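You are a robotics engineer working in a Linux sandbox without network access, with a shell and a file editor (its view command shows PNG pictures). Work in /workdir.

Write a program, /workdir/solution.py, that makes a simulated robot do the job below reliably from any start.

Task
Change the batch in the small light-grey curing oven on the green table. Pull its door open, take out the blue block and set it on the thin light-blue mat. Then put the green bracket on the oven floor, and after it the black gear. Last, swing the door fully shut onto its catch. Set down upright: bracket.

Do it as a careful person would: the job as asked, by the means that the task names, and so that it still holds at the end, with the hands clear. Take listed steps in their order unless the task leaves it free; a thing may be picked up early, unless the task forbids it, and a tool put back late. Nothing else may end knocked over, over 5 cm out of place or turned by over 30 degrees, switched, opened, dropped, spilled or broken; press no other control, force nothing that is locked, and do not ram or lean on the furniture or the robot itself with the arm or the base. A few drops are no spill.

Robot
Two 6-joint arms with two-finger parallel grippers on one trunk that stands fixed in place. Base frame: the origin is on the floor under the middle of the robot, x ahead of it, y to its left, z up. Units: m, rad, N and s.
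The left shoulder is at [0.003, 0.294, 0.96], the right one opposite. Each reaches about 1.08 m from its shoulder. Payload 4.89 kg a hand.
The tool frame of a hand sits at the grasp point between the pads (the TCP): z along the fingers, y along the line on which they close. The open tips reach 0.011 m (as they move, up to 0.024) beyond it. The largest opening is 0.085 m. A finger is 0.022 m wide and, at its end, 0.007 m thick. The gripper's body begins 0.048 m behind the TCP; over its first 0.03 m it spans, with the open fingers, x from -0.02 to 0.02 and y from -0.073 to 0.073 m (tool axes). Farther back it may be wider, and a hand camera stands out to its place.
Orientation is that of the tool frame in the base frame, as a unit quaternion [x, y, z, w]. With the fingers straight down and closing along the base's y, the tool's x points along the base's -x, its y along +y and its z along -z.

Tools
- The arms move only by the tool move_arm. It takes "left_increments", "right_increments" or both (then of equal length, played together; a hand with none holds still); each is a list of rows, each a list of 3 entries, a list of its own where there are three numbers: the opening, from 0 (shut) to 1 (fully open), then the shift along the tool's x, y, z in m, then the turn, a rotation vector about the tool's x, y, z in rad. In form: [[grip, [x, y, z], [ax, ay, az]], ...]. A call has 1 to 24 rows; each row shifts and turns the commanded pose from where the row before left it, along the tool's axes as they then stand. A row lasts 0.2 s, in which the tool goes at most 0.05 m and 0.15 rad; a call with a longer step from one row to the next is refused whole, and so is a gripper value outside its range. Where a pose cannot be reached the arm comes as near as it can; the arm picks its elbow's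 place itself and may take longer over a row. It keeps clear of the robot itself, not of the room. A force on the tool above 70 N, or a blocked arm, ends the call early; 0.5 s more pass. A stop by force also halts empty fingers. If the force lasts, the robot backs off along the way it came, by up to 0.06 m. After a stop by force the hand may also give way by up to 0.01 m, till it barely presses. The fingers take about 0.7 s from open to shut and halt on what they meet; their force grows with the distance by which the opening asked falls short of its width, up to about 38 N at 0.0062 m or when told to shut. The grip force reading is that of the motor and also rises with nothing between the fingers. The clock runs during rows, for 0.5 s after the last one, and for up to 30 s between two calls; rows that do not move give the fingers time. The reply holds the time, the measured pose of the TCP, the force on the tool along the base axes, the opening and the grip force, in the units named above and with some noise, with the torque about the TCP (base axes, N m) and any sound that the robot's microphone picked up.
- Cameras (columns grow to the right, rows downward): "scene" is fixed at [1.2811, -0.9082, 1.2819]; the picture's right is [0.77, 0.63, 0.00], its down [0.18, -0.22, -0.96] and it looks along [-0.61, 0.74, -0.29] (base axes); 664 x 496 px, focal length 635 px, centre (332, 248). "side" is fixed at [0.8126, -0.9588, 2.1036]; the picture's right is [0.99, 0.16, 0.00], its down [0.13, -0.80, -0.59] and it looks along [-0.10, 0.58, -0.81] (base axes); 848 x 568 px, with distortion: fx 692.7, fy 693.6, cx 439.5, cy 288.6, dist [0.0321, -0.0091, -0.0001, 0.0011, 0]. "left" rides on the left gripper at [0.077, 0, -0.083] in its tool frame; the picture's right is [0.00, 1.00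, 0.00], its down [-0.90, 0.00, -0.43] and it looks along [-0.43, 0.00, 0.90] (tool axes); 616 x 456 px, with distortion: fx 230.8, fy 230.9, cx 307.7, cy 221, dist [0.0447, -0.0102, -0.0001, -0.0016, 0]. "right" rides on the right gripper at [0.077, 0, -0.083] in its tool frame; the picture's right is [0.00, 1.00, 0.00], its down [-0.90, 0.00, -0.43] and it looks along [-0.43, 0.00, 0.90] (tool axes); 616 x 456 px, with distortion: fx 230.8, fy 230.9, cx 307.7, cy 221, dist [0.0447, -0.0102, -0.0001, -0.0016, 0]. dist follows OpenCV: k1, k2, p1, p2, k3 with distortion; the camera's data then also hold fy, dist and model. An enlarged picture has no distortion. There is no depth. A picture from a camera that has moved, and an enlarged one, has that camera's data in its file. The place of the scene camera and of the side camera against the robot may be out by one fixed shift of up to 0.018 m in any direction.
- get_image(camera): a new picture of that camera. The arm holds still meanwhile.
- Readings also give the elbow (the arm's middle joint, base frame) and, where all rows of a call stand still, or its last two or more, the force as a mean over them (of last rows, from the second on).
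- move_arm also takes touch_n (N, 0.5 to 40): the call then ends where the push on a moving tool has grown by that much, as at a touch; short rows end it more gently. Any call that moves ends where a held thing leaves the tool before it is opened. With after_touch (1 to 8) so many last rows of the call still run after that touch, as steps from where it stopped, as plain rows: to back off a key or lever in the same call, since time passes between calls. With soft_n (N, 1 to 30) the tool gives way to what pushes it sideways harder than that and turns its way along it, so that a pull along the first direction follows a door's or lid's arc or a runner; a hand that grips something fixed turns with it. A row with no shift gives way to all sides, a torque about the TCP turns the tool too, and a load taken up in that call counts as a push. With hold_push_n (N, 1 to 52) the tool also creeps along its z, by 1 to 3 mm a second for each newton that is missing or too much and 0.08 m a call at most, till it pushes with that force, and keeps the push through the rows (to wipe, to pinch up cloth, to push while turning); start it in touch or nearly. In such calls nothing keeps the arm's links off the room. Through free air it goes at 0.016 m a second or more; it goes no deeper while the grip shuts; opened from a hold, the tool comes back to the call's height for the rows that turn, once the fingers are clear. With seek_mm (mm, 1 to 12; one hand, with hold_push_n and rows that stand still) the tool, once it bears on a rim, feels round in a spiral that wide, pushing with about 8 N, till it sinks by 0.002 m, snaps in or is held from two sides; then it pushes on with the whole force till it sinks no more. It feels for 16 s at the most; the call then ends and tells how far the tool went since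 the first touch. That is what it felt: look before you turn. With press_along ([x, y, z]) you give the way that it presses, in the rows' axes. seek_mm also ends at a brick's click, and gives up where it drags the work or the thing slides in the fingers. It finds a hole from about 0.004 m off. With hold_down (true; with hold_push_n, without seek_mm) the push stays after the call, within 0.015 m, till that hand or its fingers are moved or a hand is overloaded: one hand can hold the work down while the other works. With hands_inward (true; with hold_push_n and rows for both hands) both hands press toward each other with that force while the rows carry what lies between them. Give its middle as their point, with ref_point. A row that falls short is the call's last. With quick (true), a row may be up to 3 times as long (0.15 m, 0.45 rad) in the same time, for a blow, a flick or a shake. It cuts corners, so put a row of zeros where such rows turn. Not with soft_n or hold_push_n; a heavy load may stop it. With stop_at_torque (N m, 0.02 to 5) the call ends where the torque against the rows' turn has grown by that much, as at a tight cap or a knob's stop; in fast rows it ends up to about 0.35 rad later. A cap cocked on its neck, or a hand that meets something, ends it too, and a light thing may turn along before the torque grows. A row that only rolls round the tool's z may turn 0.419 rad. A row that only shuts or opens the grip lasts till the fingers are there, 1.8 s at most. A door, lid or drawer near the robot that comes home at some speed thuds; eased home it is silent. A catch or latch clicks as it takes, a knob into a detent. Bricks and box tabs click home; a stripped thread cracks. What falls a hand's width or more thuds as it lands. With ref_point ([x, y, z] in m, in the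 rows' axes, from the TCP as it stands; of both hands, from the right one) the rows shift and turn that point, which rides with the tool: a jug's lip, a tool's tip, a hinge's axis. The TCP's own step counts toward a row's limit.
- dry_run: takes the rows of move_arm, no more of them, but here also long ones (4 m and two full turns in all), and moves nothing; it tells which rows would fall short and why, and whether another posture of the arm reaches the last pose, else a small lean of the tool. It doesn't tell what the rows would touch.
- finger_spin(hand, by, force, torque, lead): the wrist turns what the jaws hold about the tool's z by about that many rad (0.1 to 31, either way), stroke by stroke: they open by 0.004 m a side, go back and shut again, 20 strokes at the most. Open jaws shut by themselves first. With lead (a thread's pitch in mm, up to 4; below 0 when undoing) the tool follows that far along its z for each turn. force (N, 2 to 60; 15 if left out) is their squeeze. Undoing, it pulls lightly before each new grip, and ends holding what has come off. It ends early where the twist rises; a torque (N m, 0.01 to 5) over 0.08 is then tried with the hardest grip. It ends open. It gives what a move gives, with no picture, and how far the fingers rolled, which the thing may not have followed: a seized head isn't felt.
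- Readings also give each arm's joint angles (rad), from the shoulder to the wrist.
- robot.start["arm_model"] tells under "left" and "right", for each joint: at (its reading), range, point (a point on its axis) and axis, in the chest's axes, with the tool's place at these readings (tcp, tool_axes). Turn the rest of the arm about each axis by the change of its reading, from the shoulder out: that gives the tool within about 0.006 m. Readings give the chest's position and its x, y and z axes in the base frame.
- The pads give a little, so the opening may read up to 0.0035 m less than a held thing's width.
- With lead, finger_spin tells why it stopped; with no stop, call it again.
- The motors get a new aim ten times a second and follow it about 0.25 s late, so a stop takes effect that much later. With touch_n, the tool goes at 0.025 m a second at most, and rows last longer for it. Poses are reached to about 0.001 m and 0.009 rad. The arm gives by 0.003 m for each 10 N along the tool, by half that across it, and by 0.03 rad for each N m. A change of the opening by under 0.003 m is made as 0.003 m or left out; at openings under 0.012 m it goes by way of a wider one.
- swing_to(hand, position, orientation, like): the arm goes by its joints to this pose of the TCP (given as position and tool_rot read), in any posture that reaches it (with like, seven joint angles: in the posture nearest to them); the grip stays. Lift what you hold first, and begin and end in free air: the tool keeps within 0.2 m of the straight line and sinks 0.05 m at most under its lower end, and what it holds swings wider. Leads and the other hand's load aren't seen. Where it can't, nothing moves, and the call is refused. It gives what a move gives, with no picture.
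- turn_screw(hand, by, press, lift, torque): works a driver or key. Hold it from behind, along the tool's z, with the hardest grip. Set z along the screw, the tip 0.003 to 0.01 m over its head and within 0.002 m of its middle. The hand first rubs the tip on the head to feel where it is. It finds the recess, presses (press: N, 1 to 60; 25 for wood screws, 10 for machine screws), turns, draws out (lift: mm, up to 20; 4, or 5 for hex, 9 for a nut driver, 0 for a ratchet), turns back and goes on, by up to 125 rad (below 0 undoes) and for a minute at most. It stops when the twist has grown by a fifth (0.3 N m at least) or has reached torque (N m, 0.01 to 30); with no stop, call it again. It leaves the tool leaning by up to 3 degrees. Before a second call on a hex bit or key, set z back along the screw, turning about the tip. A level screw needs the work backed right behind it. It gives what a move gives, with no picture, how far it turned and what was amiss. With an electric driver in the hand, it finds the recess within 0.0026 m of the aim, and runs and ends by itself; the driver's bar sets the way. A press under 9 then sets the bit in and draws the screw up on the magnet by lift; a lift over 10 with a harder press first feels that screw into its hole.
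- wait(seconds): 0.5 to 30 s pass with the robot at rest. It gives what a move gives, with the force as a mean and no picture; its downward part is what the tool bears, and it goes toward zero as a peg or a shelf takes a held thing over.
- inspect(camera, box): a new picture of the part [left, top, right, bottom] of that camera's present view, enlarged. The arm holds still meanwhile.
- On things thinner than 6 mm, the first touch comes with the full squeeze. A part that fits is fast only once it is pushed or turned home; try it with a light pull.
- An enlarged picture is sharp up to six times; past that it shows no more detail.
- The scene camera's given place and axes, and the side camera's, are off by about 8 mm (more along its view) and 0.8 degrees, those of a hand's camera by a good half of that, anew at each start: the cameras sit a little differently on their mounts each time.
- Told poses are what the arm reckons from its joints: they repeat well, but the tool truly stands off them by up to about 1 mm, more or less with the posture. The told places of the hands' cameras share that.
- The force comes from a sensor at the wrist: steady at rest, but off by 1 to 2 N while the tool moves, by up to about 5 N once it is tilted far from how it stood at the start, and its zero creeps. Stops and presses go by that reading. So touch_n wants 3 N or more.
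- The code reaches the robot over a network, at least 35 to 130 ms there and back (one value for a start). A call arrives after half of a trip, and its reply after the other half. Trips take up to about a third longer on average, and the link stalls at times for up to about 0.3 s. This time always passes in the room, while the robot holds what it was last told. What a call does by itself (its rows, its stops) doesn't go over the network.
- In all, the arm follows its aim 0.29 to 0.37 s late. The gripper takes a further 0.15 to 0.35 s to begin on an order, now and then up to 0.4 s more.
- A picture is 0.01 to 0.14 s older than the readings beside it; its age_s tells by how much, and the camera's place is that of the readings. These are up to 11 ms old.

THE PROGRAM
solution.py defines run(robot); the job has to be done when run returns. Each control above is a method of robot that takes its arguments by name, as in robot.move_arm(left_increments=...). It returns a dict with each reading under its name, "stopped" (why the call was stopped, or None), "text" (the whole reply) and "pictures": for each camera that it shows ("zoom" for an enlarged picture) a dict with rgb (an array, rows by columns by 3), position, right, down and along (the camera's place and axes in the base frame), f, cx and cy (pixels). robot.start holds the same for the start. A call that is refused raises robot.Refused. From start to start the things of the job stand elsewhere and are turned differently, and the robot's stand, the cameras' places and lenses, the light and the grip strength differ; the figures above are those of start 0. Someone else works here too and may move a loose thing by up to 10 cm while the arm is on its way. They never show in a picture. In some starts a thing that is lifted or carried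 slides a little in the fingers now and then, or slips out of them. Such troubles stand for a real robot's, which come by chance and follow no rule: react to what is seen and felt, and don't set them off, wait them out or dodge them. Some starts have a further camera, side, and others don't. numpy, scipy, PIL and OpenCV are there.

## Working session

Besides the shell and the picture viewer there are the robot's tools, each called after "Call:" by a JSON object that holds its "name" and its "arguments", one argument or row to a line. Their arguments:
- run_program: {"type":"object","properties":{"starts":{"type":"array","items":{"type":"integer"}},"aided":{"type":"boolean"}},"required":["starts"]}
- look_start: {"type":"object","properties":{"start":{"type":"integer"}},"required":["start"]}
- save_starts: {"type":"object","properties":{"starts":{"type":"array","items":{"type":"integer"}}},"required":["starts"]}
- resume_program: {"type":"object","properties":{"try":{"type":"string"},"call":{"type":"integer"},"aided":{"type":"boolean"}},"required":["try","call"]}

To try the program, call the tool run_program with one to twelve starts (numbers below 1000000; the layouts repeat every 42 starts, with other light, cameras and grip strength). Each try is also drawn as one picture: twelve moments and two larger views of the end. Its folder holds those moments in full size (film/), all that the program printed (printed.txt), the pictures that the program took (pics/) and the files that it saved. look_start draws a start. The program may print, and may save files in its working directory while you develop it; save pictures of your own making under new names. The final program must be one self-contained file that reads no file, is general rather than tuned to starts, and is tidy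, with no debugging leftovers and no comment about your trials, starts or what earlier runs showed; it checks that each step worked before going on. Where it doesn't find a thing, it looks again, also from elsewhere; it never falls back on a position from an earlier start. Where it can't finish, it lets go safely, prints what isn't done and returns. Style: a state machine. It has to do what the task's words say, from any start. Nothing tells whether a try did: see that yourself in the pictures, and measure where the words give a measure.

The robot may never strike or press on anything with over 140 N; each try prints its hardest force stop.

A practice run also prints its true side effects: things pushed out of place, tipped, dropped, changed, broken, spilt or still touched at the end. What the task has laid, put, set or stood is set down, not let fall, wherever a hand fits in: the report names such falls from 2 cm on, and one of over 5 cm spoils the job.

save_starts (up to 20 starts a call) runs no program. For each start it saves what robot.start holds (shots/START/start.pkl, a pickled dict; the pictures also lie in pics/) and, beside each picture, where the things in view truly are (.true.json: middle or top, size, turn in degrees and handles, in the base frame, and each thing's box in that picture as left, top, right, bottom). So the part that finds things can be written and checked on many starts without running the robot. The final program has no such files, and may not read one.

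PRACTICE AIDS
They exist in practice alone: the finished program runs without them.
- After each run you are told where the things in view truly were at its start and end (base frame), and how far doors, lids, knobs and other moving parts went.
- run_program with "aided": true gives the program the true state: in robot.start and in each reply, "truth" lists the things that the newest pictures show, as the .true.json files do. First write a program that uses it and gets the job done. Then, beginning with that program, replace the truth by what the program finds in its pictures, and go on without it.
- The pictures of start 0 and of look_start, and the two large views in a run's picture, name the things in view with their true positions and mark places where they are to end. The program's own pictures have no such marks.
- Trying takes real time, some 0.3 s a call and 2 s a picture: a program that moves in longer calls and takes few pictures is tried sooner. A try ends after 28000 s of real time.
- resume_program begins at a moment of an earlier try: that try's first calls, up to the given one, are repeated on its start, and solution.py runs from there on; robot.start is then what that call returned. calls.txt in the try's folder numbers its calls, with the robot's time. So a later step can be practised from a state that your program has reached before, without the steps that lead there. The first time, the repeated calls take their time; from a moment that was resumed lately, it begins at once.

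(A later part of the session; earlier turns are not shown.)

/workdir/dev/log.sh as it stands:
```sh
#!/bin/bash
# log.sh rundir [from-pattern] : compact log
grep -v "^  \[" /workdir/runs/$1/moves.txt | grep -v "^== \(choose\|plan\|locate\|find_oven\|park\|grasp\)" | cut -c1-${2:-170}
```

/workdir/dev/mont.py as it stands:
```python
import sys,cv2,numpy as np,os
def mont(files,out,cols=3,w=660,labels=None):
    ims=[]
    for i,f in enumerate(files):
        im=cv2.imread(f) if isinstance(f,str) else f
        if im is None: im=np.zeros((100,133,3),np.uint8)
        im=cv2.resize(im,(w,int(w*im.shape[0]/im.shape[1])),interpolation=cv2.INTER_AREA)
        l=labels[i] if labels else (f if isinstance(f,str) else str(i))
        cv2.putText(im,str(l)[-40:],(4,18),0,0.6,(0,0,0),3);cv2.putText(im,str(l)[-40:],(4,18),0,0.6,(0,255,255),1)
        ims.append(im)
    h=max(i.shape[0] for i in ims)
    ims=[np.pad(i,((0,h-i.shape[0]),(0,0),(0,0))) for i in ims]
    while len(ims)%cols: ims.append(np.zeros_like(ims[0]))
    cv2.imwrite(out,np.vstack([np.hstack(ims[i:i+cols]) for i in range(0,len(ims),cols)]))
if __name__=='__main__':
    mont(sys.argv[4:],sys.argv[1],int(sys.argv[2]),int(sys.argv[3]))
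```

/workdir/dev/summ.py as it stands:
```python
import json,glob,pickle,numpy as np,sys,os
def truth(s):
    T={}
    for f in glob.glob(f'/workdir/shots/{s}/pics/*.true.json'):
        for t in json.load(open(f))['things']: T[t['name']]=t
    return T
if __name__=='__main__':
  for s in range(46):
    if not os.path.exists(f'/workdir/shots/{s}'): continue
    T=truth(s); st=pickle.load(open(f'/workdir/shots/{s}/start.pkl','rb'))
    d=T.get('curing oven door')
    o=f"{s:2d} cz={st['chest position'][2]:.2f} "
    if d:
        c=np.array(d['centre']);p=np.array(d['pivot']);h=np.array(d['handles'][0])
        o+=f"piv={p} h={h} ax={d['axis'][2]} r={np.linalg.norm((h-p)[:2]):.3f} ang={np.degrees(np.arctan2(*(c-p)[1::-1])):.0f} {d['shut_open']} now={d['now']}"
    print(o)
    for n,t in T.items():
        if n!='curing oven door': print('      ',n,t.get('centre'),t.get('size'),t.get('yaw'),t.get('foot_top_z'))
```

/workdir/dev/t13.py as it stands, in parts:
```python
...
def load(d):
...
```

Call:
{"name": "run_program", "arguments": {
  "starts": [240,241,242,243,244,245,246,247,248,249,250,251]
}}

```text
start 240: the program ran to its end; ended at 395 s after 232 calls; force stops 0; side effects: none; picture: runs/029_start240/film.png
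truly, at the start (base frame, m): curing oven door middle [0.786, 0.034, 1.049], turned to 0.0 degrees (shut 0.0, open 105.0); repair mat middle [0.592, -0.041, 0.901], turned 135.0 degrees; freshly painted bracket middle [0.864, -0.364, 0.93], turned -97.0 degrees; greasy gear middle [0.812, -0.27, 0.92], turned -127.0 degrees; strap buckle middle [0.533, -0.078, 0.909], turned 143.0 degrees
truly, at the end (base frame, m): curing oven door middle [0.786, 0.034, 1.049], turned to 0.0 degrees (shut 0.0, open 105.0); powder-coated block middle [0.614, -0.033, 0.915], turned 90.0 degrees; repair mat middle [0.592, -0.041, 0.901], turned 135.0 degrees; freshly painted bracket middle [0.83, 0.136, 0.97], turned 0.0 degrees; floor of the curing oven top [0.898, 0.134, 0.94], turned -45.0 degrees; greasy gear middle [0.886, 0.053, 0.96], turned -112.0 degrees; curing oven dial middle [0.926, -0.106, 1.03], turned to -0.0 degrees (shut 0.0, open 270.0); strap buckle middle [0.533, -0.078, 0.909], turned 143.0 degrees
truly, parts that move: curing oven door turns from 0 (shut) to 105 (open) degrees: 0 at the start, 0 to 102 on the way, 0 at the end; curing oven dial turns from 0 (shut) to 270 (open) degrees: -0 at the start, -0 to -0 on the way, -0 at the end; glue gun switch turns from 0 (shut) to 50 (open) degrees: -0 at the start, -0 to -0 on the way, -0 at the end; glue gun trigger slides from 0 (shut) to 3 (open) mm: -0 at the start, -0 to -0 on the way, -0 at the end; assembly table left top drawer slides from 0 (shut) to 383 (open) mm: 0 at the start, 0 to 0 on the way, 0 at the end; glue stick slides from 0 (shut) to 45 (open) mm: 0 at the start, 0 to 0 on the way, 0 at the end; assembly table left second drawer slides from 0 (shut) to 383 (open) mm: 0 at the start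, 0 to 0 on the way, 0 at the end; assembly table left third drawer slides from 0 (shut) to 383 (open) mm: 0 at the start, 0 to 0 on the way, 0 at the end
Trouble: stopped in row 5 (right hand): the held thing left the tool; the commanded pose is now the measured one
Done: the block is on the mat, the bracket and the gear are in the oven, and its door is shut.

start 241: the program ran to its end; ended at 425 s after 233 calls; force stops 0; side effects: none; picture: runs/029_start241/film.png
truly, at the start (base frame, m): curing oven door middle [0.644, 0.034, 1.049], turned to 0.0 degrees (shut 0.0, open 105.0); powder-coated block middle [0.817, 0.122, 0.952], turned 45.0 degrees; repair mat middle [0.515, -0.095, 0.901], turned 40.0 degrees; freshly painted bracket middle [0.741, -0.366, 0.93], turned 17.0 degrees; greasy gear middle [0.894, -0.151, 0.92], turned -71.0 degrees; strap buckle middle [0.483, -0.032, 0.909], turned 48.0 degrees
truly, at the end (base frame, m): curing oven door middle [0.644, 0.034, 1.049], turned to 0.0 degrees (shut 0.0, open 105.0); powder-coated block middle [0.516, -0.097, 0.915], turned 60.0 degrees; repair mat middle [0.515, -0.095, 0.901], turned 40.0 degrees; freshly painted bracket middle [0.686, 0.139, 0.97], turned 1.0 degrees; floor of the curing oven top [0.757, 0.134, 0.94], turned -45.0 degrees; curing oven dial middle [0.785, -0.106, 1.03], turned to -0.0 degrees (shut 0.0, open 270.0); strap buckle middle [0.483, -0.032, 0.909], turned 48.0 degrees
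truly, parts that move: curing oven door turns from 0 (shut) to 105 (open) degrees: 0 at the start, 0 to 102.3 on the way, 0 at the end; curing oven dial turns from 0 (shut) to 270 (open) degrees: -0 at the start, -0 to -0 on the way, -0 at the end; glue gun switch turns from 0 (shut) to 50 (open) degrees: -0 at the start, -0 to -0 on the way, -0 at the end; glue stick slides from 0 (shut) to 45 (open) mm: 0 at the start, 0 to 0 on the way, 0 at the end; assembly table left top drawer slides from 0 (shut) to 383 (open) mm: 0 at the start, 0 to 0 on the way, 0 at the end; assembly table left second drawer slides from 0 (shut) to 383 (open) mm: 0 at the start, 0 to 0 on the way, 0 at the end; glue gun trigger slides from 0 (shut) to 3 (open) mm: -0 at the start, -0 to -0 on the way, -0 at the end; assembly table left third drawer slides from 0 (shut) to 383 (open) mm: 0 at the start, 0 to 0 on the way, 0 at the end
Trouble: stopped in row 4 (right hand): the held thing left the tool; the commanded pose is now the measured one
Done: the block is on the mat, the bracket and the gear are in the oven, and its door is shut.

start 242: the program ran to its end; ended at 489 s after 281 calls; force stops 0; side effects: none; picture: runs/029_start242/film.png
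truly, at the start (base frame, m): curing oven door middle [0.879, 0.568, 1.049], turned to 0.0 degrees (shut 0.0, open 105.0); repair mat middle [0.669, 0.586, 0.901], turned -3.0 degrees; freshly painted bracket middle [0.624, 0.072, 0.93], turned 89.0 degrees; greasy gear middle [0.727, 0.067, 0.92], turned 177.0 degrees
truly, at the end (base frame, m): curing oven door middle [0.879, 0.568, 1.049], turned to 0.0 degrees (shut 0.0, open 105.0); powder-coated block middle [0.667, 0.577, 0.915], turned -165.0 degrees; repair mat middle [0.669, 0.586, 0.901], turned -3.0 degrees; freshly painted bracket middle [1.005, 0.612, 0.97], turned 120.0 degrees; floor of the curing oven top [1.03, 0.56, 0.94], turned -90.0 degrees; greasy gear middle [0.944, 0.562, 0.96], turned -152.0 degrees; strap buckle middle [0.688, 0.654, 0.909], turned 5.0 degrees; curing oven dial middle [0.88, 0.37, 1.03], turned to -0.0 degrees (shut 0.0, open 270.0)
truly, parts that move: curing oven door turns from 0 (shut) to 105 (open) degrees: 0 at the start, 0 to 102.6 on the way, 0 at the end; curing oven dial turns from 0 (shut) to 270 (open) degrees: -0 at the start, -0 to -0 on the way, -0 at the end; glue gun switch turns from 0 (shut) to 50 (open) degrees: -0 at the start, -0 to -0 on the way, -0 at the end; glue gun trigger slides from 0 (shut) to 3 (open) mm: -0 at the start, -0 to -0 on the way, -0 at the end; glue stick slides from 0 (shut) to 45 (open) mm: 0 at the start, 0 to 0 on the way, 0 at the end; assembly table left top drawer slides from 0 (shut) to 383 (open) mm: 0 at the start, 0 to 0 on the way, 0 at the end; heat gun switch turns from 0 (shut) to 50 (open) degrees: -0 at the start, -0 to -0 on the way, -0 at the end; assembly table left second drawer slides from 0 (shut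) to 383 (open) mm: 0 at the start, 0 to 0 on the way, 0 at the end
Trouble: stopped in row 15 (left hand): the held thing left the tool; the commanded pose is now the measured one
Trouble: stopped in row 4 (left hand): the held thing left the tool; the commanded pose is now the measured one
Done: the block is on the mat, the bracket and the gear are in the oven, and its door is shut.

start 243: the program ran to its end; ended at 397 s after 230 calls; force stops 0; side effects: none; picture: runs/029_start243/film.png
truly, at the start (base frame, m): curing oven door middle [0.644, 0.034, 1.049], turned to 0.0 degrees (shut 0.0, open 105.0); powder-coated block middle [0.838, 0.19, 0.952], turned 129.0 degrees; repair mat middle [0.502, -0.144, 0.901], turned -135.0 degrees; freshly painted bracket middle [0.743, -0.302, 0.93], turned 60.0 degrees; greasy gear middle [0.755, -0.419, 0.92], turned -104.0 degrees; strap buckle middle [0.54, -0.204, 0.909], turned -127.0 degrees
truly, at the end (base frame, m): curing oven door middle [0.644, 0.034, 1.049], turned to 0.0 degrees (shut 0.0, open 105.0); powder-coated block middle [0.49, -0.129, 0.915], turned 46.0 degrees; repair mat middle [0.502, -0.144, 0.901], turned -135.0 degrees; freshly painted bracket middle [0.688, 0.138, 0.97], turned 0.0 degrees; greasy gear middle [0.729, 0.072, 0.96], turned -104.0 degrees; curing oven dial middle [0.785, -0.106, 1.03], turned to -0.0 degrees (shut 0.0, open 270.0); strap buckle middle [0.54, -0.204, 0.909], turned -127.0 degrees
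truly, parts that move: curing oven door turns from 0 (shut) to 105 (open) degrees: 0 at the start, 0 to 102.5 on the way, 0 at the end; curing oven dial turns from 0 (shut) to 270 (open) degrees: -0 at the start, -0 to -0 on the way, -0 at the end; glue gun switch turns from 0 (shut) to 50 (open) degrees: -0 at the start, -0 to -0 on the way, -0 at the end; glue stick slides from 0 (shut) to 45 (open) mm: 0 at the start, 0 to 0 on the way, 0 at the end; assembly table left top drawer slides from 0 (shut) to 383 (open) mm: 0 at the start, 0 to 0 on the way, 0 at the end; assembly table left second drawer slides from 0 (shut) to 383 (open) mm: 0 at the start, 0 to 0 on the way, 0 at the end; glue gun trigger slides from 0 (shut) to 3 (open) mm: -0 at the start, -0 to -0 on the way, -0 at the end; assembly table left third drawer slides from 0 (shut) to 383 (open) mm: 0 at the start, 0 to 0 on the way, 0 at the end
Done: the block is on the mat, the bracket and the gear are in the oven, and its door is shut.

start 244: the program ran to its end; ended at 442 s after 261 calls; force stops 0; side effects: none; picture: runs/029_start244/film.png
truly, at the start (base frame, m): curing oven door middle [0.679, -0.432, 1.049], turned to 0.0 degrees (shut 0.0, open 105.0); powder-coated block middle [0.836, -0.472, 0.952], turned 116.0 degrees; repair mat middle [0.49, -0.388, 0.901], turned 90.0 degrees; freshly painted bracket middle [0.424, -0.568, 0.93], turned 156.0 degrees; greasy gear middle [0.402, -0.845, 0.92], turned 120.0 degrees; strap buckle middle [0.422, -0.373, 0.909], turned 98.0 degrees
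truly, at the end (base frame, m): curing oven door middle [0.679, -0.432, 1.049], turned to 0.0 degrees (shut 0.0, open 105.0); powder-coated block middle [0.509, -0.393, 0.915], turned 164.0 degrees; repair mat middle [0.49, -0.388, 0.901], turned 90.0 degrees; freshly painted bracket middle [0.823, -0.415, 0.97], turned 105.0 degrees; floor of the curing oven top [0.83, -0.44, 0.94], turned -90.0 degrees; greasy gear middle [0.743, -0.464, 0.96], turned -149.0 degrees; curing oven dial middle [0.68, -0.63, 1.03], turned to -0.0 degrees (shut 0.0, open 270.0); strap buckle middle [0.422, -0.373, 0.909], turned 98.0 degrees
truly, parts that move: curing oven door turns from 0 (shut) to 105 (open) degrees: 0 at the start, 0 to 102.1 on the way, 0 at the end; curing oven dial turns from 0 (shut) to 270 (open) degrees: -0 at the start, -0 to -0 on the way, -0 at the end; glue gun switch turns from 0 (shut) to 50 (open) degrees: -0 at the start, -0 to -0 on the way, -0 at the end; glue gun trigger slides from 0 (shut) to 3 (open) mm: -0 at the start, -0 to -0 on the way, -0 at the end; glue stick slides from 0 (shut) to 45 (open) mm: 0 at the start, 0 to 0 on the way, 0 at the end; heat gun switch turns from 0 (shut) to 50 (open) degrees: -0 at the start, -0 to -0 on the way, -0 at the end; assembly table left top drawer slides from 0 (shut) to 383 (open) mm: 0 at the start, 0 to 0 on the way, 0 at the end; assembly table left second drawer slides from 0 (shut) to 383 (open) mm: 0 at the start, 0 to 0 on the way, 0 at the end
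Done: the block is on the mat, the bracket and the gear are in the oven, and its door is shut.

start 245: the program ran to its end; ended at 493 s after 264 calls; force stops 0; side effects: none; picture: runs/029_start245/film.png
truly, at the start (base frame, m): curing oven door middle [0.929, 0.318, 1.049], turned to 0.0 degrees (shut 0.0, open 105.0); powder-coated block middle [1.011, 0.261, 0.952], turned -54.0 degrees; repair mat middle [0.751, 0.343, 0.901], turned -15.0 degrees; freshly painted bracket middle [0.683, 0.077, 0.93], turned -9.0 degrees; greasy gear middle [0.653, -0.052, 0.92], turned 66.0 degrees
truly, at the end (base frame, m): curing oven door middle [0.929, 0.318, 1.049], turned to 0.0 degrees (shut 0.0, open 105.0); powder-coated block middle [0.75, 0.338, 0.915], turned 30.0 degrees; repair mat middle [0.751, 0.343, 0.901], turned -15.0 degrees; freshly painted bracket middle [1.031, 0.362, 0.97], turned -44.0 degrees; floor of the curing oven top [1.08, 0.31, 0.94], turned -90.0 degrees; greasy gear middle [0.997, 0.287, 0.96], turned 63.0 degrees; strap buckle middle [0.783, 0.406, 0.909], turned -7.0 degrees; curing oven dial middle [0.93, 0.12, 1.03], turned to -0.0 degrees (shut 0.0, open 270.0)
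truly, parts that move: curing oven door turns from 0 (shut) to 105 (open) degrees: 0 at the start, 0 to 101.2 on the way, 0 at the end; curing oven dial turns from 0 (shut) to 270 (open) degrees: -0 at the start, -0 to -0 on the way, -0 at the end; glue gun switch turns from 0 (shut) to 50 (open) degrees: -0 at the start, -0 to -0 on the way, -0 at the end; glue gun trigger slides from 0 (shut) to 3 (open) mm: -0 at the start, -0 to -0 on the way, -0 at the end; assembly table left top drawer slides from 0 (shut) to 383 (open) mm: 0 at the start, 0 to 0 on the way, 0 at the end; glue stick slides from 0 (shut) to 45 (open) mm: 0 at the start, 0 to 0 on the way, 0 at the end; assembly table left second drawer slides from 0 (shut) to 383 (open) mm: 0 at the start, 0 to 0 on the way, 0 at the end; assembly table left third drawer slides from 0 (shut) to 383 (open) mm: 0 at the start, 0 to 0 on the way, 0 at the end
Done: the block is on the mat, the bracket and the gear are in the oven, and its door is shut.

start 246: the program ran to its end; ended at 475 s after 288 calls; force stops 0; side effects: none; picture: runs/029_start246/film.png
truly, at the start (base frame, m): curing oven door middle [0.574, 0.882, 1.049], turned to 0.0 degrees (shut 0.0, open 105.0); powder-coated block middle [0.686, 1.036, 0.952], turned -31.0 degrees; repair mat middle [0.468, 0.727, 0.901], turned -157.0 degrees; freshly painted bracket middle [0.71, 0.469, 0.93], turned -179.0 degrees; greasy gear middle [0.704, 0.691, 0.92], turned 9.0 degrees; strap buckle middle [0.481, 0.658, 0.909], turned -149.0 degrees; curing oven dial middle [0.714, 0.742, 1.03], turned to -0.0 degrees (shut 0.0, open 270.0); wooden box corner middle [0.794, 0.578, 0.935], turned -45.0 degrees
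truly, at the end (base frame, m): curing oven door middle [0.574, 0.882, 1.049], turned to 0.0 degrees (shut 0.0, open 105.0); powder-coated block middle [0.449, 0.743, 0.915], turned -105.0 degrees; repair mat middle [0.468, 0.727, 0.901], turned -157.0 degrees; freshly painted bracket middle [0.62, 0.983, 0.97], turned 0.0 degrees; greasy gear middle [0.642, 0.903, 0.96], turned 24.0 degrees; curing oven dial middle [0.714, 0.742, 1.03], turned to -0.0 degrees (shut 0.0, open 270.0); strap buckle middle [0.481, 0.658, 0.909], turned -149.0 degrees
truly, parts that move: curing oven door turns from 0 (shut) to 105 (open) degrees: 0 at the start, 0 to 102.4 on the way, 0 at the end; curing oven dial turns from 0 (shut) to 270 (open) degrees: -0 at the start, -0 to -0 on the way, -0 at the end; glue gun switch turns from 0 (shut) to 50 (open) degrees: -0 at the start, -0 to -0 on the way, -0 at the end; glue gun trigger slides from 0 (shut) to 3 (open) mm: -0 at the start, -0 to -0 on the way, -0 at the end; glue stick slides from 0 (shut) to 45 (open) mm: 0 at the start, 0 to 0 on the way, 0 at the end; heat gun switch turns from 0 (shut) to 50 (open) degrees: -0 at the start, -0 to -0 on the way, -0 at the end; assembly table left top drawer slides from 0 (shut) to 383 (open) mm: 0 at the start, 0 to 0 on the way, 0 at the end; assembly table left second drawer slides from 0 (shut) to 383 (open) mm: 0 at the start, 0 to 0 on the way, 0 at the end
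Done: the block is on the mat, the bracket and the gear are in the oven, and its door is shut.

start 247: the program ran to its end; ended at 424 s after 231 calls; force stops 0; side effects: none; picture: runs/029_start247/film.png
truly, at the start (base frame, m): curing oven door middle [0.786, -0.037, 1.049], turned to 0.0 degrees (shut 0.0, open 105.0); powder-coated block middle [0.919, 0.157, 0.952], turned -7.0 degrees; repair mat middle [0.678, -0.213, 0.901], turned 53.0 degrees; freshly painted bracket middle [0.831, -0.484, 0.93], turned -77.0 degrees; floor of the curing oven top [0.898, 0.063, 0.94], turned -45.0 degrees; greasy gear middle [0.968, -0.483, 0.92], turned -125.0 degrees; strap buckle middle [0.632, -0.16, 0.909], turned 61.0 degrees
truly, at the end (base frame, m): curing oven door middle [0.786, -0.037, 1.049], turned to 0.0 degrees (shut 0.0, open 105.0); powder-coated block middle [0.698, -0.236, 0.915], turned 30.0 degrees; repair mat middle [0.678, -0.213, 0.901], turned 53.0 degrees; freshly painted bracket middle [0.832, 0.064, 0.97], turned 0.0 degrees; floor of the curing oven top [0.898, 0.063, 0.94], turned -45.0 degrees; greasy gear middle [0.889, -0.017, 0.96], turned -126.0 degrees; curing oven dial middle [0.926, -0.177, 1.03], turned to -0.0 degrees (shut 0.0, open 270.0); strap buckle middle [0.632, -0.16, 0.909], turned 61.0 degrees
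truly, parts that move: curing oven door turns from 0 (shut) to 105 (open) degrees: 0 at the start, 0 to 102.6 on the way, 0 at the end; curing oven dial turns from 0 (shut) to 270 (open) degrees: -0 at the start, -0 to -0 on the way, -0 at the end; glue gun switch turns from 0 (shut) to 50 (open) degrees: -0 at the start, -0 to -0 on the way, -0 at the end; assembly table left top drawer slides from 0 (shut) to 383 (open) mm: 0 at the start, 0 to 0 on the way, 0 at the end; glue stick slides from 0 (shut) to 45 (open) mm: 0 at the start, 0 to 0 on the way, 0 at the end; assembly table left second drawer slides from 0 (shut) to 383 (open) mm: 0 at the start, 0 to 0 on the way, 0 at the end; glue gun trigger slides from 0 (shut) to 3 (open) mm: -0 at the start, -0 to -0 on the way, -0 at the end; assembly table left third drawer slides from 0 (shut) to 383 (open) mm: 0 at the start, 0 to 0 on the way, 0 at the end
Done: the block is on the mat, the bracket and the gear are in the oven, and its door is shut.

start 248: the program ran to its end; ended at 450 s after 260 calls; force stops 0; side effects: none; picture: runs/029_start248/film.png
truly, at the start (base frame, m): curing oven door middle [0.929, 0.318, 1.049], turned to 0.0 degrees (shut 0.0, open 105.0); powder-coated block middle [1.091, 0.394, 0.952], turned -44.0 degrees; repair mat middle [0.755, 0.245, 0.901], turned -162.0 degrees; freshly painted bracket middle [0.645, -0.195, 0.93], turned 115.0 degrees; greasy gear middle [0.776, -0.212, 0.92], turned -81.0 degrees
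truly, at the end (base frame, m): curing oven door middle [0.929, 0.318, 1.049], turned to 0.0 degrees (shut 0.0, open 105.0); powder-coated block middle [0.756, 0.272, 0.915], turned 15.0 degrees; repair mat middle [0.755, 0.245, 0.901], turned -162.0 degrees; freshly painted bracket middle [1.052, 0.36, 0.97], turned 120.0 degrees; floor of the curing oven top [1.08, 0.31, 0.94], turned -90.0 degrees; greasy gear middle [1.015, 0.285, 0.96], turned -66.0 degrees; strap buckle middle [0.762, 0.175, 0.909], turned -154.0 degrees; curing oven dial middle [0.93, 0.12, 1.03], turned to -0.0 degrees (shut 0.0, open 270.0)
truly, parts that move: curing oven door turns from 0 (shut) to 105 (open) degrees: 0 at the start, 0 to 102.3 on the way, 0 at the end; curing oven dial turns from 0 (shut) to 270 (open) degrees: -0 at the start, -0 to -0 on the way, -0 at the end; glue gun switch turns from 0 (shut) to 50 (open) degrees: -0 at the start, -0 to -0 on the way, -0 at the end; glue gun trigger slides from 0 (shut) to 3 (open) mm: -0 at the start, -0 to -0 on the way, -0 at the end; assembly table left top drawer slides from 0 (shut) to 383 (open) mm: 0 at the start, 0 to 0 on the way, 0 at the end; glue stick slides from 0 (shut) to 45 (open) mm: 0 at the start, 0 to 0 on the way, 0 at the end; assembly table left second drawer slides from 0 (shut) to 383 (open) mm: 0 at the start, 0 to 0 on the way, 0 at the end; assembly table left third drawer slides from 0 (shut) to 383 (open) mm: 0 at the start, 0 to 0 on the way, 0 at the end
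Done: the block is on the mat, the bracket and the gear are in the oven, and its door is shut.

start 249: the program ran to its end; ended at 556 s after 333 calls; force stops 0; side effects: none; picture: runs/029_start249/film.png
truly, at the start (base frame, m): curing oven door middle [0.503, 0.882, 1.049], turned to 0.0 degrees (shut 0.0, open 105.0); repair mat middle [0.378, 0.735, 0.901], turned -140.0 degrees; freshly painted bracket middle [0.638, 0.417, 0.93], turned -139.0 degrees; greasy gear middle [0.574, 0.488, 0.92], turned -166.0 degrees
truly, at the end (base frame, m): curing oven door middle [0.503, 0.882, 1.049], turned to 0.0 degrees (shut 0.0, open 105.0); powder-coated block middle [0.364, 0.748, 0.915], turned 60.0 degrees; repair mat middle [0.378, 0.735, 0.901], turned -140.0 degrees; freshly painted bracket middle [0.547, 0.987, 0.97], turned 0.0 degrees; floor of the curing oven top [0.615, 0.983, 0.94], turned -45.0 degrees; greasy gear middle [0.569, 0.904, 0.96], turned -31.0 degrees; curing oven dial middle [0.644, 0.742, 1.03], turned to -0.0 degrees (shut 0.0, open 270.0); strap buckle middle [0.41, 0.673, 0.909], turned -132.0 degrees
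truly, parts that move: curing oven door turns from 0 (shut) to 105 (open) degrees: 0 at the start, 0 to 101.9 on the way, 0 at the end; curing oven dial turns from 0 (shut) to 270 (open) degrees: -0 at the start, -0 to -0 on the way, -0 at the end; glue gun switch turns from 0 (shut) to 50 (open) degrees: -0 at the start, -0 to -0 on the way, -0 at the end; glue gun trigger slides from 0 (shut) to 3 (open) mm: -0 at the start, -0 to -0 on the way, -0 at the end; heat gun switch turns from 0 (shut) to 50 (open) degrees: -0 at the start, -0 to -0 on the way, -0 at the end; glue stick slides from 0 (shut) to 45 (open) mm: 0 at the start, 0 to 0 on the way, 0 at the end; assembly table left top drawer slides from 0 (shut) to 383 (open) mm: 0 at the start, 0 to 0 on the way, 0 at the end; assembly table left second drawer slides from 0 (shut) to 383 (open) mm: 0 at the start, 0 to 0 on the way, 0 at the end
Trouble: stopped in row 4 (left hand): the held thing left the tool; the commanded pose is now the measured one
Done: the block is on the mat, the bracket and the gear are in the oven, and its door is shut.

start 250: the program ran to its end; ended at 365 s after 205 calls; force stops 0; side effects: none; picture: runs/029_start250/film.png
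truly, at the start (base frame, m): curing oven door middle [0.786, 0.104, 1.049], turned to 0.0 degrees (shut 0.0, open 105.0); powder-coated block middle [0.904, 0.107, 0.952], turned -136.0 degrees; repair mat middle [0.64, -0.019, 0.901], turned 135.0 degrees; freshly painted bracket middle [0.766, -0.293, 0.93], turned -35.0 degrees; greasy gear middle [0.933, -0.39, 0.92], turned -54.0 degrees; strap buckle middle [0.582, -0.056, 0.909], turned 143.0 degrees
truly, at the end (base frame, m): curing oven door middle [0.786, 0.104, 1.049], turned to 0.0 degrees (shut 0.0, open 105.0); powder-coated block middle [0.659, 0.005, 0.915], turned -135.0 degrees; repair mat middle [0.64, -0.019, 0.901], turned 135.0 degrees; freshly painted bracket middle [0.827, 0.209, 0.97], turned 0.0 degrees; floor of the curing oven top [0.898, 0.205, 0.94], turned -45.0 degrees; greasy gear middle [0.855, 0.13, 0.96], turned -38.0 degrees; strap buckle middle [0.582, -0.056, 0.909], turned 143.0 degrees; curing oven dial middle [0.926, -0.036, 1.03], turned to -0.0 degrees (shut 0.0, open 270.0)
truly, parts that move: curing oven door turns from 0 (shut) to 105 (open) degrees: 0 at the start, 0 to 102.1 on the way, 0 at the end; curing oven dial turns from 0 (shut) to 270 (open) degrees: -0 at the start, -0 to -0 on the way, -0 at the end; glue gun switch turns from 0 (shut) to 50 (open) degrees: -0 at the start, -0 to -0 on the way, -0 at the end; glue gun trigger slides from 0 (shut) to 3 (open) mm: -0 at the start, -0 to -0 on the way, -0 at the end; assembly table left top drawer slides from 0 (shut) to 383 (open) mm: 0 at the start, 0 to 0 on the way, 0 at the end; glue stick slides from 0 (shut) to 45 (open) mm: 0 at the start, 0 to 0 on the way, 0 at the end; assembly table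 left second drawer slides from 0 (shut) to 383 (open) mm: 0 at the start, 0 to 0 on the way, 0 at the end; assembly table left third drawer slides from 0 (shut) to 383 (open) mm: 0 at the start, 0 to 0 on the way, 0 at the end
Done: the block is on the mat, the bracket and the gear are in the oven, and its door is shut.

start 251: the program ran to its end; ended at 311 s after 171 calls; force stops 0; side effects: none; picture: runs/029_start251/film.png
truly, at the start (base frame, m): curing oven door middle [0.715, 0.104, 1.049], turned to 0.0 degrees (shut 0.0, open 105.0); powder-coated block middle [0.78, 0.163, 0.952], turned 92.0 degrees; repair mat middle [0.585, -0.034, 0.901], turned 135.0 degrees; freshly painted bracket middle [0.835, -0.349, 0.93], turned -169.0 degrees; greasy gear middle [0.756, -0.193, 0.92], turned 2.0 degrees; strap buckle middle [0.526, -0.071, 0.909], turned 143.0 degrees
truly, at the end (base frame, m): curing oven door middle [0.715, 0.104, 1.049], turned to 0.0 degrees (shut 0.0, open 105.0); powder-coated block middle [0.596, -0.016, 0.915], turned 75.0 degrees; repair mat middle [0.585, -0.034, 0.901], turned 135.0 degrees; freshly painted bracket middle [0.828, 0.136, 0.97], turned 105.0 degrees; greasy gear middle [0.745, 0.194, 0.96], turned -29.0 degrees; strap buckle middle [0.526, -0.071, 0.909], turned 143.0 degrees; curing oven dial middle [0.856, -0.036, 1.03], turned to -0.0 degrees (shut 0.0, open 270.0)
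truly, parts that move: curing oven door turns from 0 (shut) to 105 (open) degrees: 0 at the start, 0 to 102.2 on the way, 0 at the end; curing oven dial turns from 0 (shut) to 270 (open) degrees: -0 at the start, -0 to -0 on the way, -0 at the end; glue gun switch turns from 0 (shut) to 50 (open) degrees: -0 at the start, -0 to -0 on the way, -0 at the end; glue gun trigger slides from 0 (shut) to 3 (open) mm: -0 at the start, -0 to -0 on the way, -0 at the end; glue stick slides from 0 (shut) to 45 (open) mm: 0 at the start, 0 to 0 on the way, 0 at the end; assembly table left top drawer slides from 0 (shut) to 383 (open) mm: 0 at the start, 0 to 0 on the way, 0 at the end; assembly table left second drawer slides from 0 (shut) to 383 (open) mm: 0 at the start, 0 to 0 on the way, 0 at the end; assembly table left third drawer slides from 0 (shut) to 383 (open) mm: 0 at the start, 0 to 0 on the way, 0 at the end
Done: the block is on the mat, the bracket and the gear are in the oven, and its door is shut.
```

```bash
cd /workdir; cp solution.py dev/sol_029.py; for s in 240 241 242 249; do echo "--- $s"; grep -B7 -A12 "TROUBLE" runs/029_start$s/moves.txt | grep -v "^== \(choose\|plan\|locate\|grasp\|put_back\|let_go\|draw_back\)" | grep -v "still there\|TROUBLE\|w=0.0000 gf=[0-9.]*  $" | cut -c1-190; done; grep -h "set down dz" runs/029*/moves.txt | awk '{printf "%s ", $4}'
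```

```text
--- 240
  [135] t=210.4 r n=4 ['touch_n'] off=1.2mm/0.009 F=[-0.6 -0.9  2.4] w=0.0360 gf=0.1  
  [138] t=213.0 r n=1  off=1.2mm/0.008 F=[ 0.5 -1.9  3. ] w=0.0082 gf=28.5  
== carry bracket [138] cpu=14
  [139] t=214.6 r n=5  off=1.2mm/0.005 F=[ 0.6 -1.4 -1.6] w=0.0082 gf=28.8  
  [140] t=216.5 r n=5  off=1.1mm/0.009 F=[ 0.4 -0.4  2.6] w=0.0000 gf=23.6 stopped in row 5 (right hand): the held thing left the tool; the commanded pose is now the measured one 
found bracket (0.486,-0.216,0.900,-51) q=0.98 
plan bracket 17mm p39u h135 w0.006 z0.997 (0.486,-0.216,0.900,-51) -> (0.107,0.115,0.940,45)
== approach bracket [146] cpu=15
--- 241
  [163] t=292.2 r n=4 ['touch_n'] off=0.9mm/0.004 F=[ 1.4  0.6 -0.6] w=0.0519 gf=0.1  
  [166] t=294.9 r n=1  off=1.0mm/0.006 F=[1.7 1.3 0.2] w=0.0255 gf=33.9  
== carry gear [166] cpu=27
  [167] t=296.7 r n=5  off=0.7mm/0.004 F=[ 0.8  0.7 -3.8] w=0.0255 gf=33.5  
  [168] t=298.3 r n=22  off=246.6mm/2.164 F=[ 0.7  1.8 -0.1] w=0.0000 gf=27.4 stopped in row 4 (right hand): the held thing left the tool; the commanded pose is now the measured one 
found gear (0.414,-0.247,0.900,45) q=0.93 
plan gear 17mm p45 h90 w0.025 z0.957 (0.414,-0.247,0.900,45) -> (0.182,0.075,0.940,-90)
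--- 242
  [166] t=291.4 l n=1  off=1.7mm/0.005 F=[ 1.  -0.4  1.7] w=0.0080 gf=27.5  
== carry bracket [166] cpu=18
  [167] t=293.1 l n=5  off=1.8mm/0.003 F=[ 0.9  0.1 -2.5] w=0.0080 gf=27.5  
  [168] t=294.3 l n=3  off=1.6mm/0.003 F=[ 0.7 -0.1 -1.9] w=0.0080 gf=27.8  
  [169] t=297.7 l n=24  off=187.4mm/0.184 F=[0.5 0.7 1.6] w=0.0000 gf=23.0 stopped in row 15 (left hand): the held thing left the tool; the commanded pose is now the measured one 
found bracket (0.421,-0.158,0.900,-168) q=0.98 
plan bracket 15mm p28 h120 w0.006 z0.957 (0.421,-0.158,0.900,-168) -> (0.107,0.135,0.940,-150)
--
  [210] t=370.9 l n=4 ['touch_n'] off=1.5mm/0.003 F=[0.  0.1 1.7] w=0.0525 gf=0.1  
  [213] t=373.9 l n=1  off=1.5mm/0.004 F=[-0.3 -0.1  1.8] w=0.0256 gf=28.1  
== carry gear [213] cpu=21
  [214] t=375.6 l n=5  off=1.4mm/0.003 F=[ 0.1  0.4 -2.3] w=0.0256 gf=27.4  
  [215] t=376.9 l n=5  off=19.7mm/0.003 F=[0.5 0.2 0.7] w=0.0000 gf=22.5 stopped in row 4 (left hand): the held thing left the tool; the commanded pose is now the measured one 
found gear (0.657,-0.145,0.900,90) q=0.90 
plan gear 17mm p45 h120 w0.025 z0.997 (0.657,-0.145,0.900,90) -> (0.157,0.075,0.940,120)
== approach gear [221] cpu=23
--- 249
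== carry bracket [173] cpu=19
  [174] t=269.3 l n=5  off=1.9mm/0.006 F=[-2.9 -0.5 -4.9] w=0.0081 gf=37.5  
  [175] t=271.0 l n=5  off=2.1mm/0.006 F=[-3.2 -0.1 -5.1] w=0.0081 gf=37.9  
  [176] t=276.5 l n=24  off=0.7mm/0.009 F=[ 2.3  1.2 -2.3] w=0.0081 gf=37.1  
  [177] t=277.3 l n=1  off=0.9mm/0.003 F=[ 2.2  1.  -2.2] w=0.0081 gf=37.9  
  [178] t=278.6 l n=3  off=1.3mm/0.003 F=[ 2.1  1.5 -2.1] w=0.0081 gf=37.9  
  [179] t=281.7 l n=9 ['touch_n'] off=103.5mm/0.004 F=[1.7 1.2 0.8] w=0.0000 gf=30.5 stopped in row 4 (left hand): the held thing left the tool; the commanded pose is now the measured one 
found bracket None
found bracket None
-0.0013 0.0002 -0.0006 0.005 0.0131 -0.0 0.0003 -0.0028 0.0167 0.0002 0.0031 0.0003 0.0015 -0.0024 0.0012 0.0013 0.0067 0.0016 0.0027 0.0001 -0.0028 0.0003 0.0001 -0.0008 -0.0028 0.0001 0.0006 -0.0003 0.0031 0.0024 -0.0021 -0.0022 -0.0 0.0008 0.0124 0.0009 0.0001 0.0004 0.004 0.005 
```

```bash
cd /workdir; dev/log.sh 029_start249 | sed -n '/plan bracket/,$p' | head -50; for s in $(seq 240 251); do echo "$s: $(dev/log.sh 029_start$s | grep -E '^(plan|set down|TROUBLE)' | sed -E 's/plan (b|g)(..)[a-z]* [0-9]*mm (p[0-9]*u?) .* z([0-9.]*) .*/\1\2 \3 z\4/; s/set down dz//; s/TROUBLE.*/SLIP/' | tr '\n' ' ')"; done; grep -h "gf=" runs/029_start240/moves.txt | head -0; for s in 020_start217 020_start225 027_start236 027_start237 028_start227 029_start240 029_start243; do ls runs/$s | tr '\n' ' '; echo; done
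```

```text
plan bracket 17mm p39u h135 w0.006 z0.997 (0.572,-0.223,0.900,-94) -> (0.107,0.115,0.940,45)
== approach bracket [162] cpu=18
still there bracket 0.0016 0.9
still there bracket 0.0011 0.84
still there bracket 0.0015 0.87
== carry bracket [173] cpu=19
TROUBLE stopped in row 4 (left hand): the held thing left the tool; the commanded pose is now the measured one
== put_back bracket [179] cpu=19
== let_go bracket [179] cpu=19
== draw_back bracket [179] cpu=19
found bracket None
found bracket None
dim
dim
dim
found bracket None
found bracket (0.098,-0.019,0.900,17) q=0.95 
found bracket (0.099,-0.018,0.900,18) q=0.97 
plan bracket 11mm p45u h-0 w0.006 z0.997 (0.099,-0.018,0.900,18) -> (0.580,-0.210,0.900,-90)
== approach bracket [222] cpu=24
still there bracket 0.001 0.93
still there bracket 0.001 0.95
still there bracket 0.0021 0.91
== carry bracket [233] cpu=24
== set_down bracket [238] cpu=24
set down dz -0.0022
found bracket (0.578,-0.208,0.900,-90) q=0.97 
plan bracket 16mm p39u h135 w0.006 z0.997 (0.578,-0.208,0.900,-90) -> (0.107,0.115,0.940,45)
== approach bracket [248] cpu=28
still there bracket 0.0014 0.89
still there bracket 0.001 0.87
still there bracket 0.0018 0.85
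== carry bracket [259] cpu=28
== set_down bracket [265] cpu=28
set down dz -0.0
found bracket (0.103,0.122,0.940,47) q=0.97 
plan gear 17mm p45 h90 w0.025 z0.957 (0.477,-0.219,0.900,45) -> (0.182,0.075,0.940,180)
== approach gear [275] cpu=39
still there gear 0.0016 0.88
still there gear 0.0021 0.87
still there gear 0.0018 0.92
== carry gear [286] cpu=39
== set_down gear [290] cpu=39
set down dz 0.0008
found gear (0.180,0.080,0.940,45) q=0.73 
== review gear [300] cpu=39
found bracket (0.103,0.125,0.940,49) q=0.95 
found gear (0.180,0.080,0.940,45) q=0.72 
found block (0.145,-0.181,0.903,103) q=1.00 
== shut_door gear [312] cpu=41
240: blo p45 z0.949  -0.0013 bra p39u z0.997 SLIP bra p39u z0.997  0.0002 gea p45 z0.957  -0.0006 
241: blo p28 z0.960  0.005 bra p24 z0.957 bra p24 z0.957  0.0131 gea p70 z1.047  -0.0 gea p45 z0.957 SLIP gea p45 z0.957  0.0003 
242: blo p33 z0.949  -0.0028 bra p28 z0.957 SLIP bra p28 z0.957  0.0167 gea p45 z0.997 SLIP gea p45 z0.997  0.0002 
243: blo p45 z0.949  0.0031 bra p39 z0.957  0.0003 gea p45 z0.957  0.0015 
244: blo p52u z0.949  -0.0024 bra p24 z0.957  0.0012 gea p45 z0.957  0.0013 
245: blo p45 z0.949  0.0067 bra p24 z0.917  0.0016 bra p39u z0.957  0.0027 gea p45u z0.957  0.0001 
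246: blo p39 z0.949  -0.0028 bra p80 z0.917  0.0003 bra p39u z0.997  0.0001 gea p39 z0.957  -0.0008 
247: blo p39 z0.949  -0.0028 bra p24 z0.957  0.0001 gea p45 z0.957  0.0006 
248: blo p52 z0.949  -0.0003 bra p28 z0.957  0.0031 gea p45 z1.047  0.0024 
249: blo p52u z0.960  -0.0021 bra p39u z0.997 SLIP bra p45u z0.997  -0.0022 bra p39u z0.997  -0.0 gea p45 z0.957  0.0008 
250: blo p45 z0.949  0.0124 bra p24 z0.957 bra p24 z0.957  0.0009 gea p45 z0.957  0.0001 
251: blo p39 z0.949  0.0004 bra p45u z0.997  0.004 gea p45 z0.957  0.005 
calls.txt film film.png moves.txt pics printed.txt solution.py views.pkl 
calls.txt film film.png moves.txt pics printed.txt solution.py views.pkl 
calls.txt film film.png moves.txt pics printed.txt solution.py views.pkl 
calls.txt film film.png moves.txt pics printed.txt solution.py views.pkl 
calls.txt film film.png moves.txt pics printed.txt solution.py views.pkl 
calls.txt film film.png moves.txt pics printed.txt solution.py views.pkl 
calls.txt film film.png moves.txt pics printed.txt solution.py views.pkl 
```

```bash
cd /workdir; python3 - <<'E'
import json,glob
f=sorted(glob.glob('shots/*/pics/*scene*.true.json'))[0]
d=json.load(open(f))
for t in (d if isinstance(d,list) else d.get('things',d)):
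    if any(k in t['name'] for k in('bracket','gear','block')): print(t)
E
cat dev/real.py dev/ck.py dev/pv.py; cat dev/fake.py | head -60; du -sh runs; df -h /workdir | tail -1
```

```text
{'name': 'freshly painted bracket', 'centre': [0.991, -0.514, 0.93], 'size': [0.1, 0.05, 0.06], 'yaw': -135.0, 'tilt': 0, 'foot_top_z': [0.9, 0.96], 'box': [302, 405, 423, 496]}
{'name': 'greasy gear', 'centre': [0.77, -0.236, 0.92], 'size': [0.059, 0.059, 0.04], 'yaw': -39.0, 'tilt': 0, 'foot_top_z': [0.9, 0.94], 'box': [331, 292, 374, 330]}
from mc import *
def real_room(d,n):
    V=run_views(d);v=min(V,key=lambda v:abs(v.ctx['n']-n));room=room_at(v);room.mat_tone=v.ctx['mat_tone']
    _,h,o=setup(run_start(d)%42)
    for hand in(h,o):
        put(hand,v.ctx['joints'][hand.side=='right'])
    h.opening=0;h.arm.spare(room.table_top(),h.joints()[0]);o.arm.spare(room.table_top(),o.joints()[0])
    return room,Planner(room,h,o)
from lib import *
# ck.py run n... : views with believed outline of the current thing
V=run_views(sys.argv[1]);ims=[];lab=[]
for v in V:
    if str(v.ctx['n']) in sys.argv[2:]:
        v.rgb=(255*(v.rgb/255.)**float(os.environ.get('G',0.6))).astype(np.uint8);im=canvas(v,1)
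        room=room_at(v)
        for th in room.things:
            if th.T is not None:
                for lo,hi in th.boxes: dbox(im,v,th.T,lo,hi,k=1)
        ims.append(im);lab.append(f"{v.ctx['n']} {v.tag}")
mont(ims,'m1.png',min(3,len(ims)),int(os.environ.get('W',560)),lab)
from lib import *
# pv.py run n1 n2 ... : montage of recorded views
d=sys.argv[1];V=run_views(d)
if len(sys.argv)==2: print([(v.ctx['n'],v.tag) for v in V]);sys.exit()
sel=[v for v in V if str(v.ctx['n']) in sys.argv[2:] or v.tag in sys.argv[2:]]
g=float(os.environ.get('G',1))
mont([(255*(v.rgb[:,:,::-1]/255.)**g).astype(np.uint8) for v in sel],'m1.png',min(3,len(sel)),int(os.environ.get('W',500)),[f"{v.ctx['n']} {v.tag}" for v in sel])
from lib import *
class Refused(Exception): pass
def setup(s,clutter=True):
    st=start(s);O=oven_true(s)
    class R: pass
    r=R();r.start=st
    hands=[Hand(r,k) for k in('left','right')]
    room=Room(O)
    h,o=sorted(hands,key=lambda h:np.linalg.norm(h.arm.base-apply(O,(0.16,-0.65,0.96))))
    return room,h,o
def put(h,q):
    h.reading=dict(h.reading);h.reading[h.side+'_joint angles']=np.insert(q,2,0);h.aim=h.arm.forward(q)
2.4G	runs
/dev/vda        252G  4.6G   77G   6% /
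```

```bash
cd /workdir; cat dev/lib.py; cat dev/mc.py
```

```text
import sys,glob,pickle,json,os,importlib
sys.path.insert(0,'/workdir/dev')
src=''.join(open(f).read() for f in sorted(glob.glob('/workdir/src/*.py')))
open('/workdir/dev/_all.py','w').write(src)
from _all import *
import _all as S
from summ import truth
from summ2 import frame
from mont import mont
def start(s): return pickle.load(open(f'/workdir/shots/{s}/start.pkl','rb'))
def oven_true(s):
    p,a=frame(truth(s)); return flat_pose(p[0],p[1],0,a)
def load_view(png,cam=None):
    d=json.load(open(png[:-4]+'.json')); d['rgb']=cv2.imread(png)[:,:,::-1]
    return View(d,cam or png[:-4].split('_')[-1])
def joints(st,side): return np.delete(np.array(st[side+'_joint angles']),2)
def canvas(v,k=2): return cv2.resize(v.rgb[:,:,::-1],None,fx=k,fy=k,interpolation=cv2.INTER_CUBIC)
def dline(im,v,a,b,col=(0,0,255),k=2):
    p=v.project(np.linspace(a,b,20)); p=p[v.inside(p,-300)]
    if len(p)>1: cv2.polylines(im,[np.round(((p+.5)*k-.5)*16).astype(np.int32)],False,col,1,cv2.LINE_AA,4)
def dbox(im,v,T,lo,hi,col=(0,0,255),k=2):
    import itertools
    C=np.array(list(itertools.product(*zip(lo,hi))));W=apply(T,C)
    for i in range(8):
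        for j in range(i):
            if bin(i^j).count('1')==1: dline(im,v,W[i],W[j],col,k)
def dballs(im,v,C,r,col=(0,255,0),k=2):
    p=v.project(C); d=(C-v.T[:3,3])@v.T[:3,2]
    m=np.zeros(im.shape[:2],np.uint8)
    for a,b,c in zip(p,r,d):
        if c>0.05 and v.inside(a,-200): cv2.circle(m,tuple(np.round((a+.5)*k-.5).astype(int).tolist()),int(round(b*v.f[0]/c*k)),255,-1)
    cs,_=cv2.findContours(m,cv2.RETR_LIST,cv2.CHAIN_APPROX_NONE); cv2.drawContours(im,cs,-1,col,1)
def ortho(v,O,axis,val,ra,rb,res=0.001,gamma=1,grid=0.02):
    a=np.arange(ra[0],ra[1],res);b=np.arange(rb[1],rb[0],-res);A,B=np.meshgrid(a,b)
    P=np.insert(np.stack([A,B],-1),axis,val,axis=-1);p=v.project(apply(O,P)).astype(np.float32)
    im=cv2.remap(v.rgb[:,:,::-1],p[...,0],p[...,1],cv2.INTER_CUBIC);im=(255*(im/255.)**gamma).astype(np.uint8)
    o=im.copy()
    for x in np.arange(np.ceil(ra[0]/grid)*grid,ra[1],grid):
        i=int(round((x-ra[0])/res));cv2.line(o,(i,0),(i,len(b)),(0,0,255),1);cv2.putText(im,'%.2f'%x,(i+2,len(b)-5),0,.4,(0,0,255),1)
    for y in np.arange(np.ceil(rb[0]/grid)*grid,rb[1],grid):
        i=int(round((rb[1]-y)/res));cv2.line(o,(0,i),(len(a),i),(0,0,255),1);cv2.putText(im,'%.2f'%y,(2,i-2),0,.4,(0,0,255),1)
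    return cv2.addWeighted(im,.7,o,.3,0)

def robot_balls(st,reading,camera):
    out=[]
    for side in('left','right'):
        a=Arm(side,st);w=reading[side+'_grip_width']
        parts=a.balls(joints(reading,side),np.vstack([hand_balls(w),finger_balls(w)]))
        out+=[(m[0],r+0.003) for m,r in parts]
    return out
def start_views(s):
    st=start(s);V=[View(p,c) for c,p in st['pictures'].items()]
    for v in V: v.in_front=robot_balls(st,st,v.camera)
    return V
def oven_err(O,s):
    D=np.linalg.inv(oven_true(s))@O
    return np.r_[(apply(D,(0.2,0.02,0))[:2]-(0.2,0.02))*1000,np.degrees(yaw_of(D))].round(1)
ALL=sorted(int(x) for x in os.listdir('/workdir/shots'))
def run_views(d):
    out=[]
    with open(f'/workdir/runs/{d}/views.pkl','rb') as f:
        while True:
            try: tag,dd,tr=pickle.load(f)
            except EOFError: break
            v=View.__new__(View);v.__dict__.update(dd);v.door=dd.get('door',0 if tag in('survey','close','start','fixed') else rad(99));v.rgb=cv2.imdecode(np.frombuffer(dd['rgb'],np.uint8),1);v.tag=tag;v.truth={t['name']:t for t in tr};out.append(v)
    return out
def run_start(d): return int(d.split('start')[1])
def run_oven(d): return oven_true(run_start(d)%42)
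def RUNS(): return sorted(os.path.basename(os.path.dirname(f)) for f in glob.glob('/workdir/runs/*/views.pkl') if '012_start7' not in f)
TN={'block':'powder-coated block','bracket':'freshly painted bracket','gear':'greasy gear','mat':'repair mat','strap':'strap buckle','wood':'wooden box corner'}
def tpose(t,name=None): return flat_pose(t['centre'][0],t['centre'][1],t['foot_top_z'][0],rad(t['yaw']))
def all_truth(V):
    T={}
    for v in V[::-1]: T.update(v.truth)
    return T
def room_at(v):
    c=v.ctx;room=Room(c['oven']);room.mat=c['mat'];room.tone=c['tone'];room.door=v.door
    for t in room.things: t.T=c['things'][t.name]
    room.clutter=Clutter(room.oven,c['heights'].astype(float))
    return room
def tmask(v,th,T,er=0):
    m=np.zeros(v.rgb.shape[:2],np.uint8)
    for part in th.parts: cv2.fillConvexPoly(m,cv2.convexHull(v.project(apply(T,part)).round().astype(np.int32)),1)
    if er>0: m=cv2.erode(m,np.ones((2*er+1,)*2,np.uint8))
    if er<0: m=cv2.dilate(m,np.ones((-2*er+1,)*2,np.uint8))
    return m>0
def NEW(k=16): return [d for d in RUNS() if int(d[:3])>=k]
def load_run(d):
    "views with the final mounts, and a room factory"
    V=run_views(d);c=V[-1].ctx
    for v in V: v.T=nudged(v.told,c['mounts'][v.camera])
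    r=room_at(V[-1]);mt=mat_tone(r,[v for v in V if v.tag=='survey'])
    def at(v):
        room=room_at(v);room.oven,room.mat,room.tone,room.mat_tone=r.oven,r.mat,r.tone,mt
        return room
    return V,at
from t15 import *
from layouts import room_of
def plan_thing(room,P,th,most):
    o=th.name[:2]+loc(room,th.T);n=0
    for k in range(most+1):
        m=P.next_step(th,k<most)
        if m is None: o+=' stuck';return None,o,9
        if isinstance(m,Shove): th.T=m.end;o+=f" {'D' if m.presses else 'T'}{m.score*1000:.0f}{loc(room,th.T)}";n+=.25;continue
        th.T=m.carry[-1]
        if th is room.block or room.in_oven(th.T) or room.door==0: return m,o+' => '+show(room,m),n
        o+=' stage '+show(room,m);n+=1
    return None,o,9
def jog(room,th,rng):
    for _ in range(200):
        a=rng.uniform(0,7);T=shifted(th.T,rng.uniform(.04,.1)*np.array([math.cos(a),math.sin(a),0]));P=apply(room.local(T),th.skin)
        if th is room.block:
            if P[:,0].min()<.025 or P[:,0].max()>.29 or P[:,1].min()<.03 or P[:,1].max()>.35: continue
        else:
            if P[:,1].min()<-.31: continue
            obs=[o for o in room.obstacles(th) if not getattr(o,'touchable',0)]
            if min(o.distance(apply(T,th.skin)+.004*UP).min() for o in obs)<.008: continue
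            T[2,3]=room.level(T[:3,3])
        th.T=T;return
if __name__=='__main__':
  mode=sys.argv[1];seed=int(sys.argv[2]);tot=[]
  for l in (map(int,sys.argv[3:]) if sys.argv[3:] else range(42)):
    room,P=room_of(l,0);rng=np.random.default_rng(seed*100+l);t=time.time();out=[]
    if mode!='block':
      for th in room.things[1:]:
        if room.door_gap(th,th.T)<.012: out.append('door '+plan_thing(room,P,th,1)[1])
    room.door=rad(103)
    for th in room.things:
        if mode=='block' and th is not room.block: break
        if mode=='table' and th is room.block: th.T=room.mat@flat_pose(0.03,0,0,0);continue
        if seed: jog(room,th,rng)
        m,o,n=plan_thing(room,P,th,10 if th is room.block else 2)
        tot.append(score_of(m))
        if score_of(m)<.009 or n>=1 or os.environ.get('V'): out.append(o)
    if out: print(f'{l}{P.hand.side[0]}',' | '.join(out),f'{time.time()-t:.0f}s',flush=True)
  print('n',len(tot),'median',np.median(tot).round(4),'fails',sum(x<0 for x in tot),'cpu',round(time.process_time()))
```

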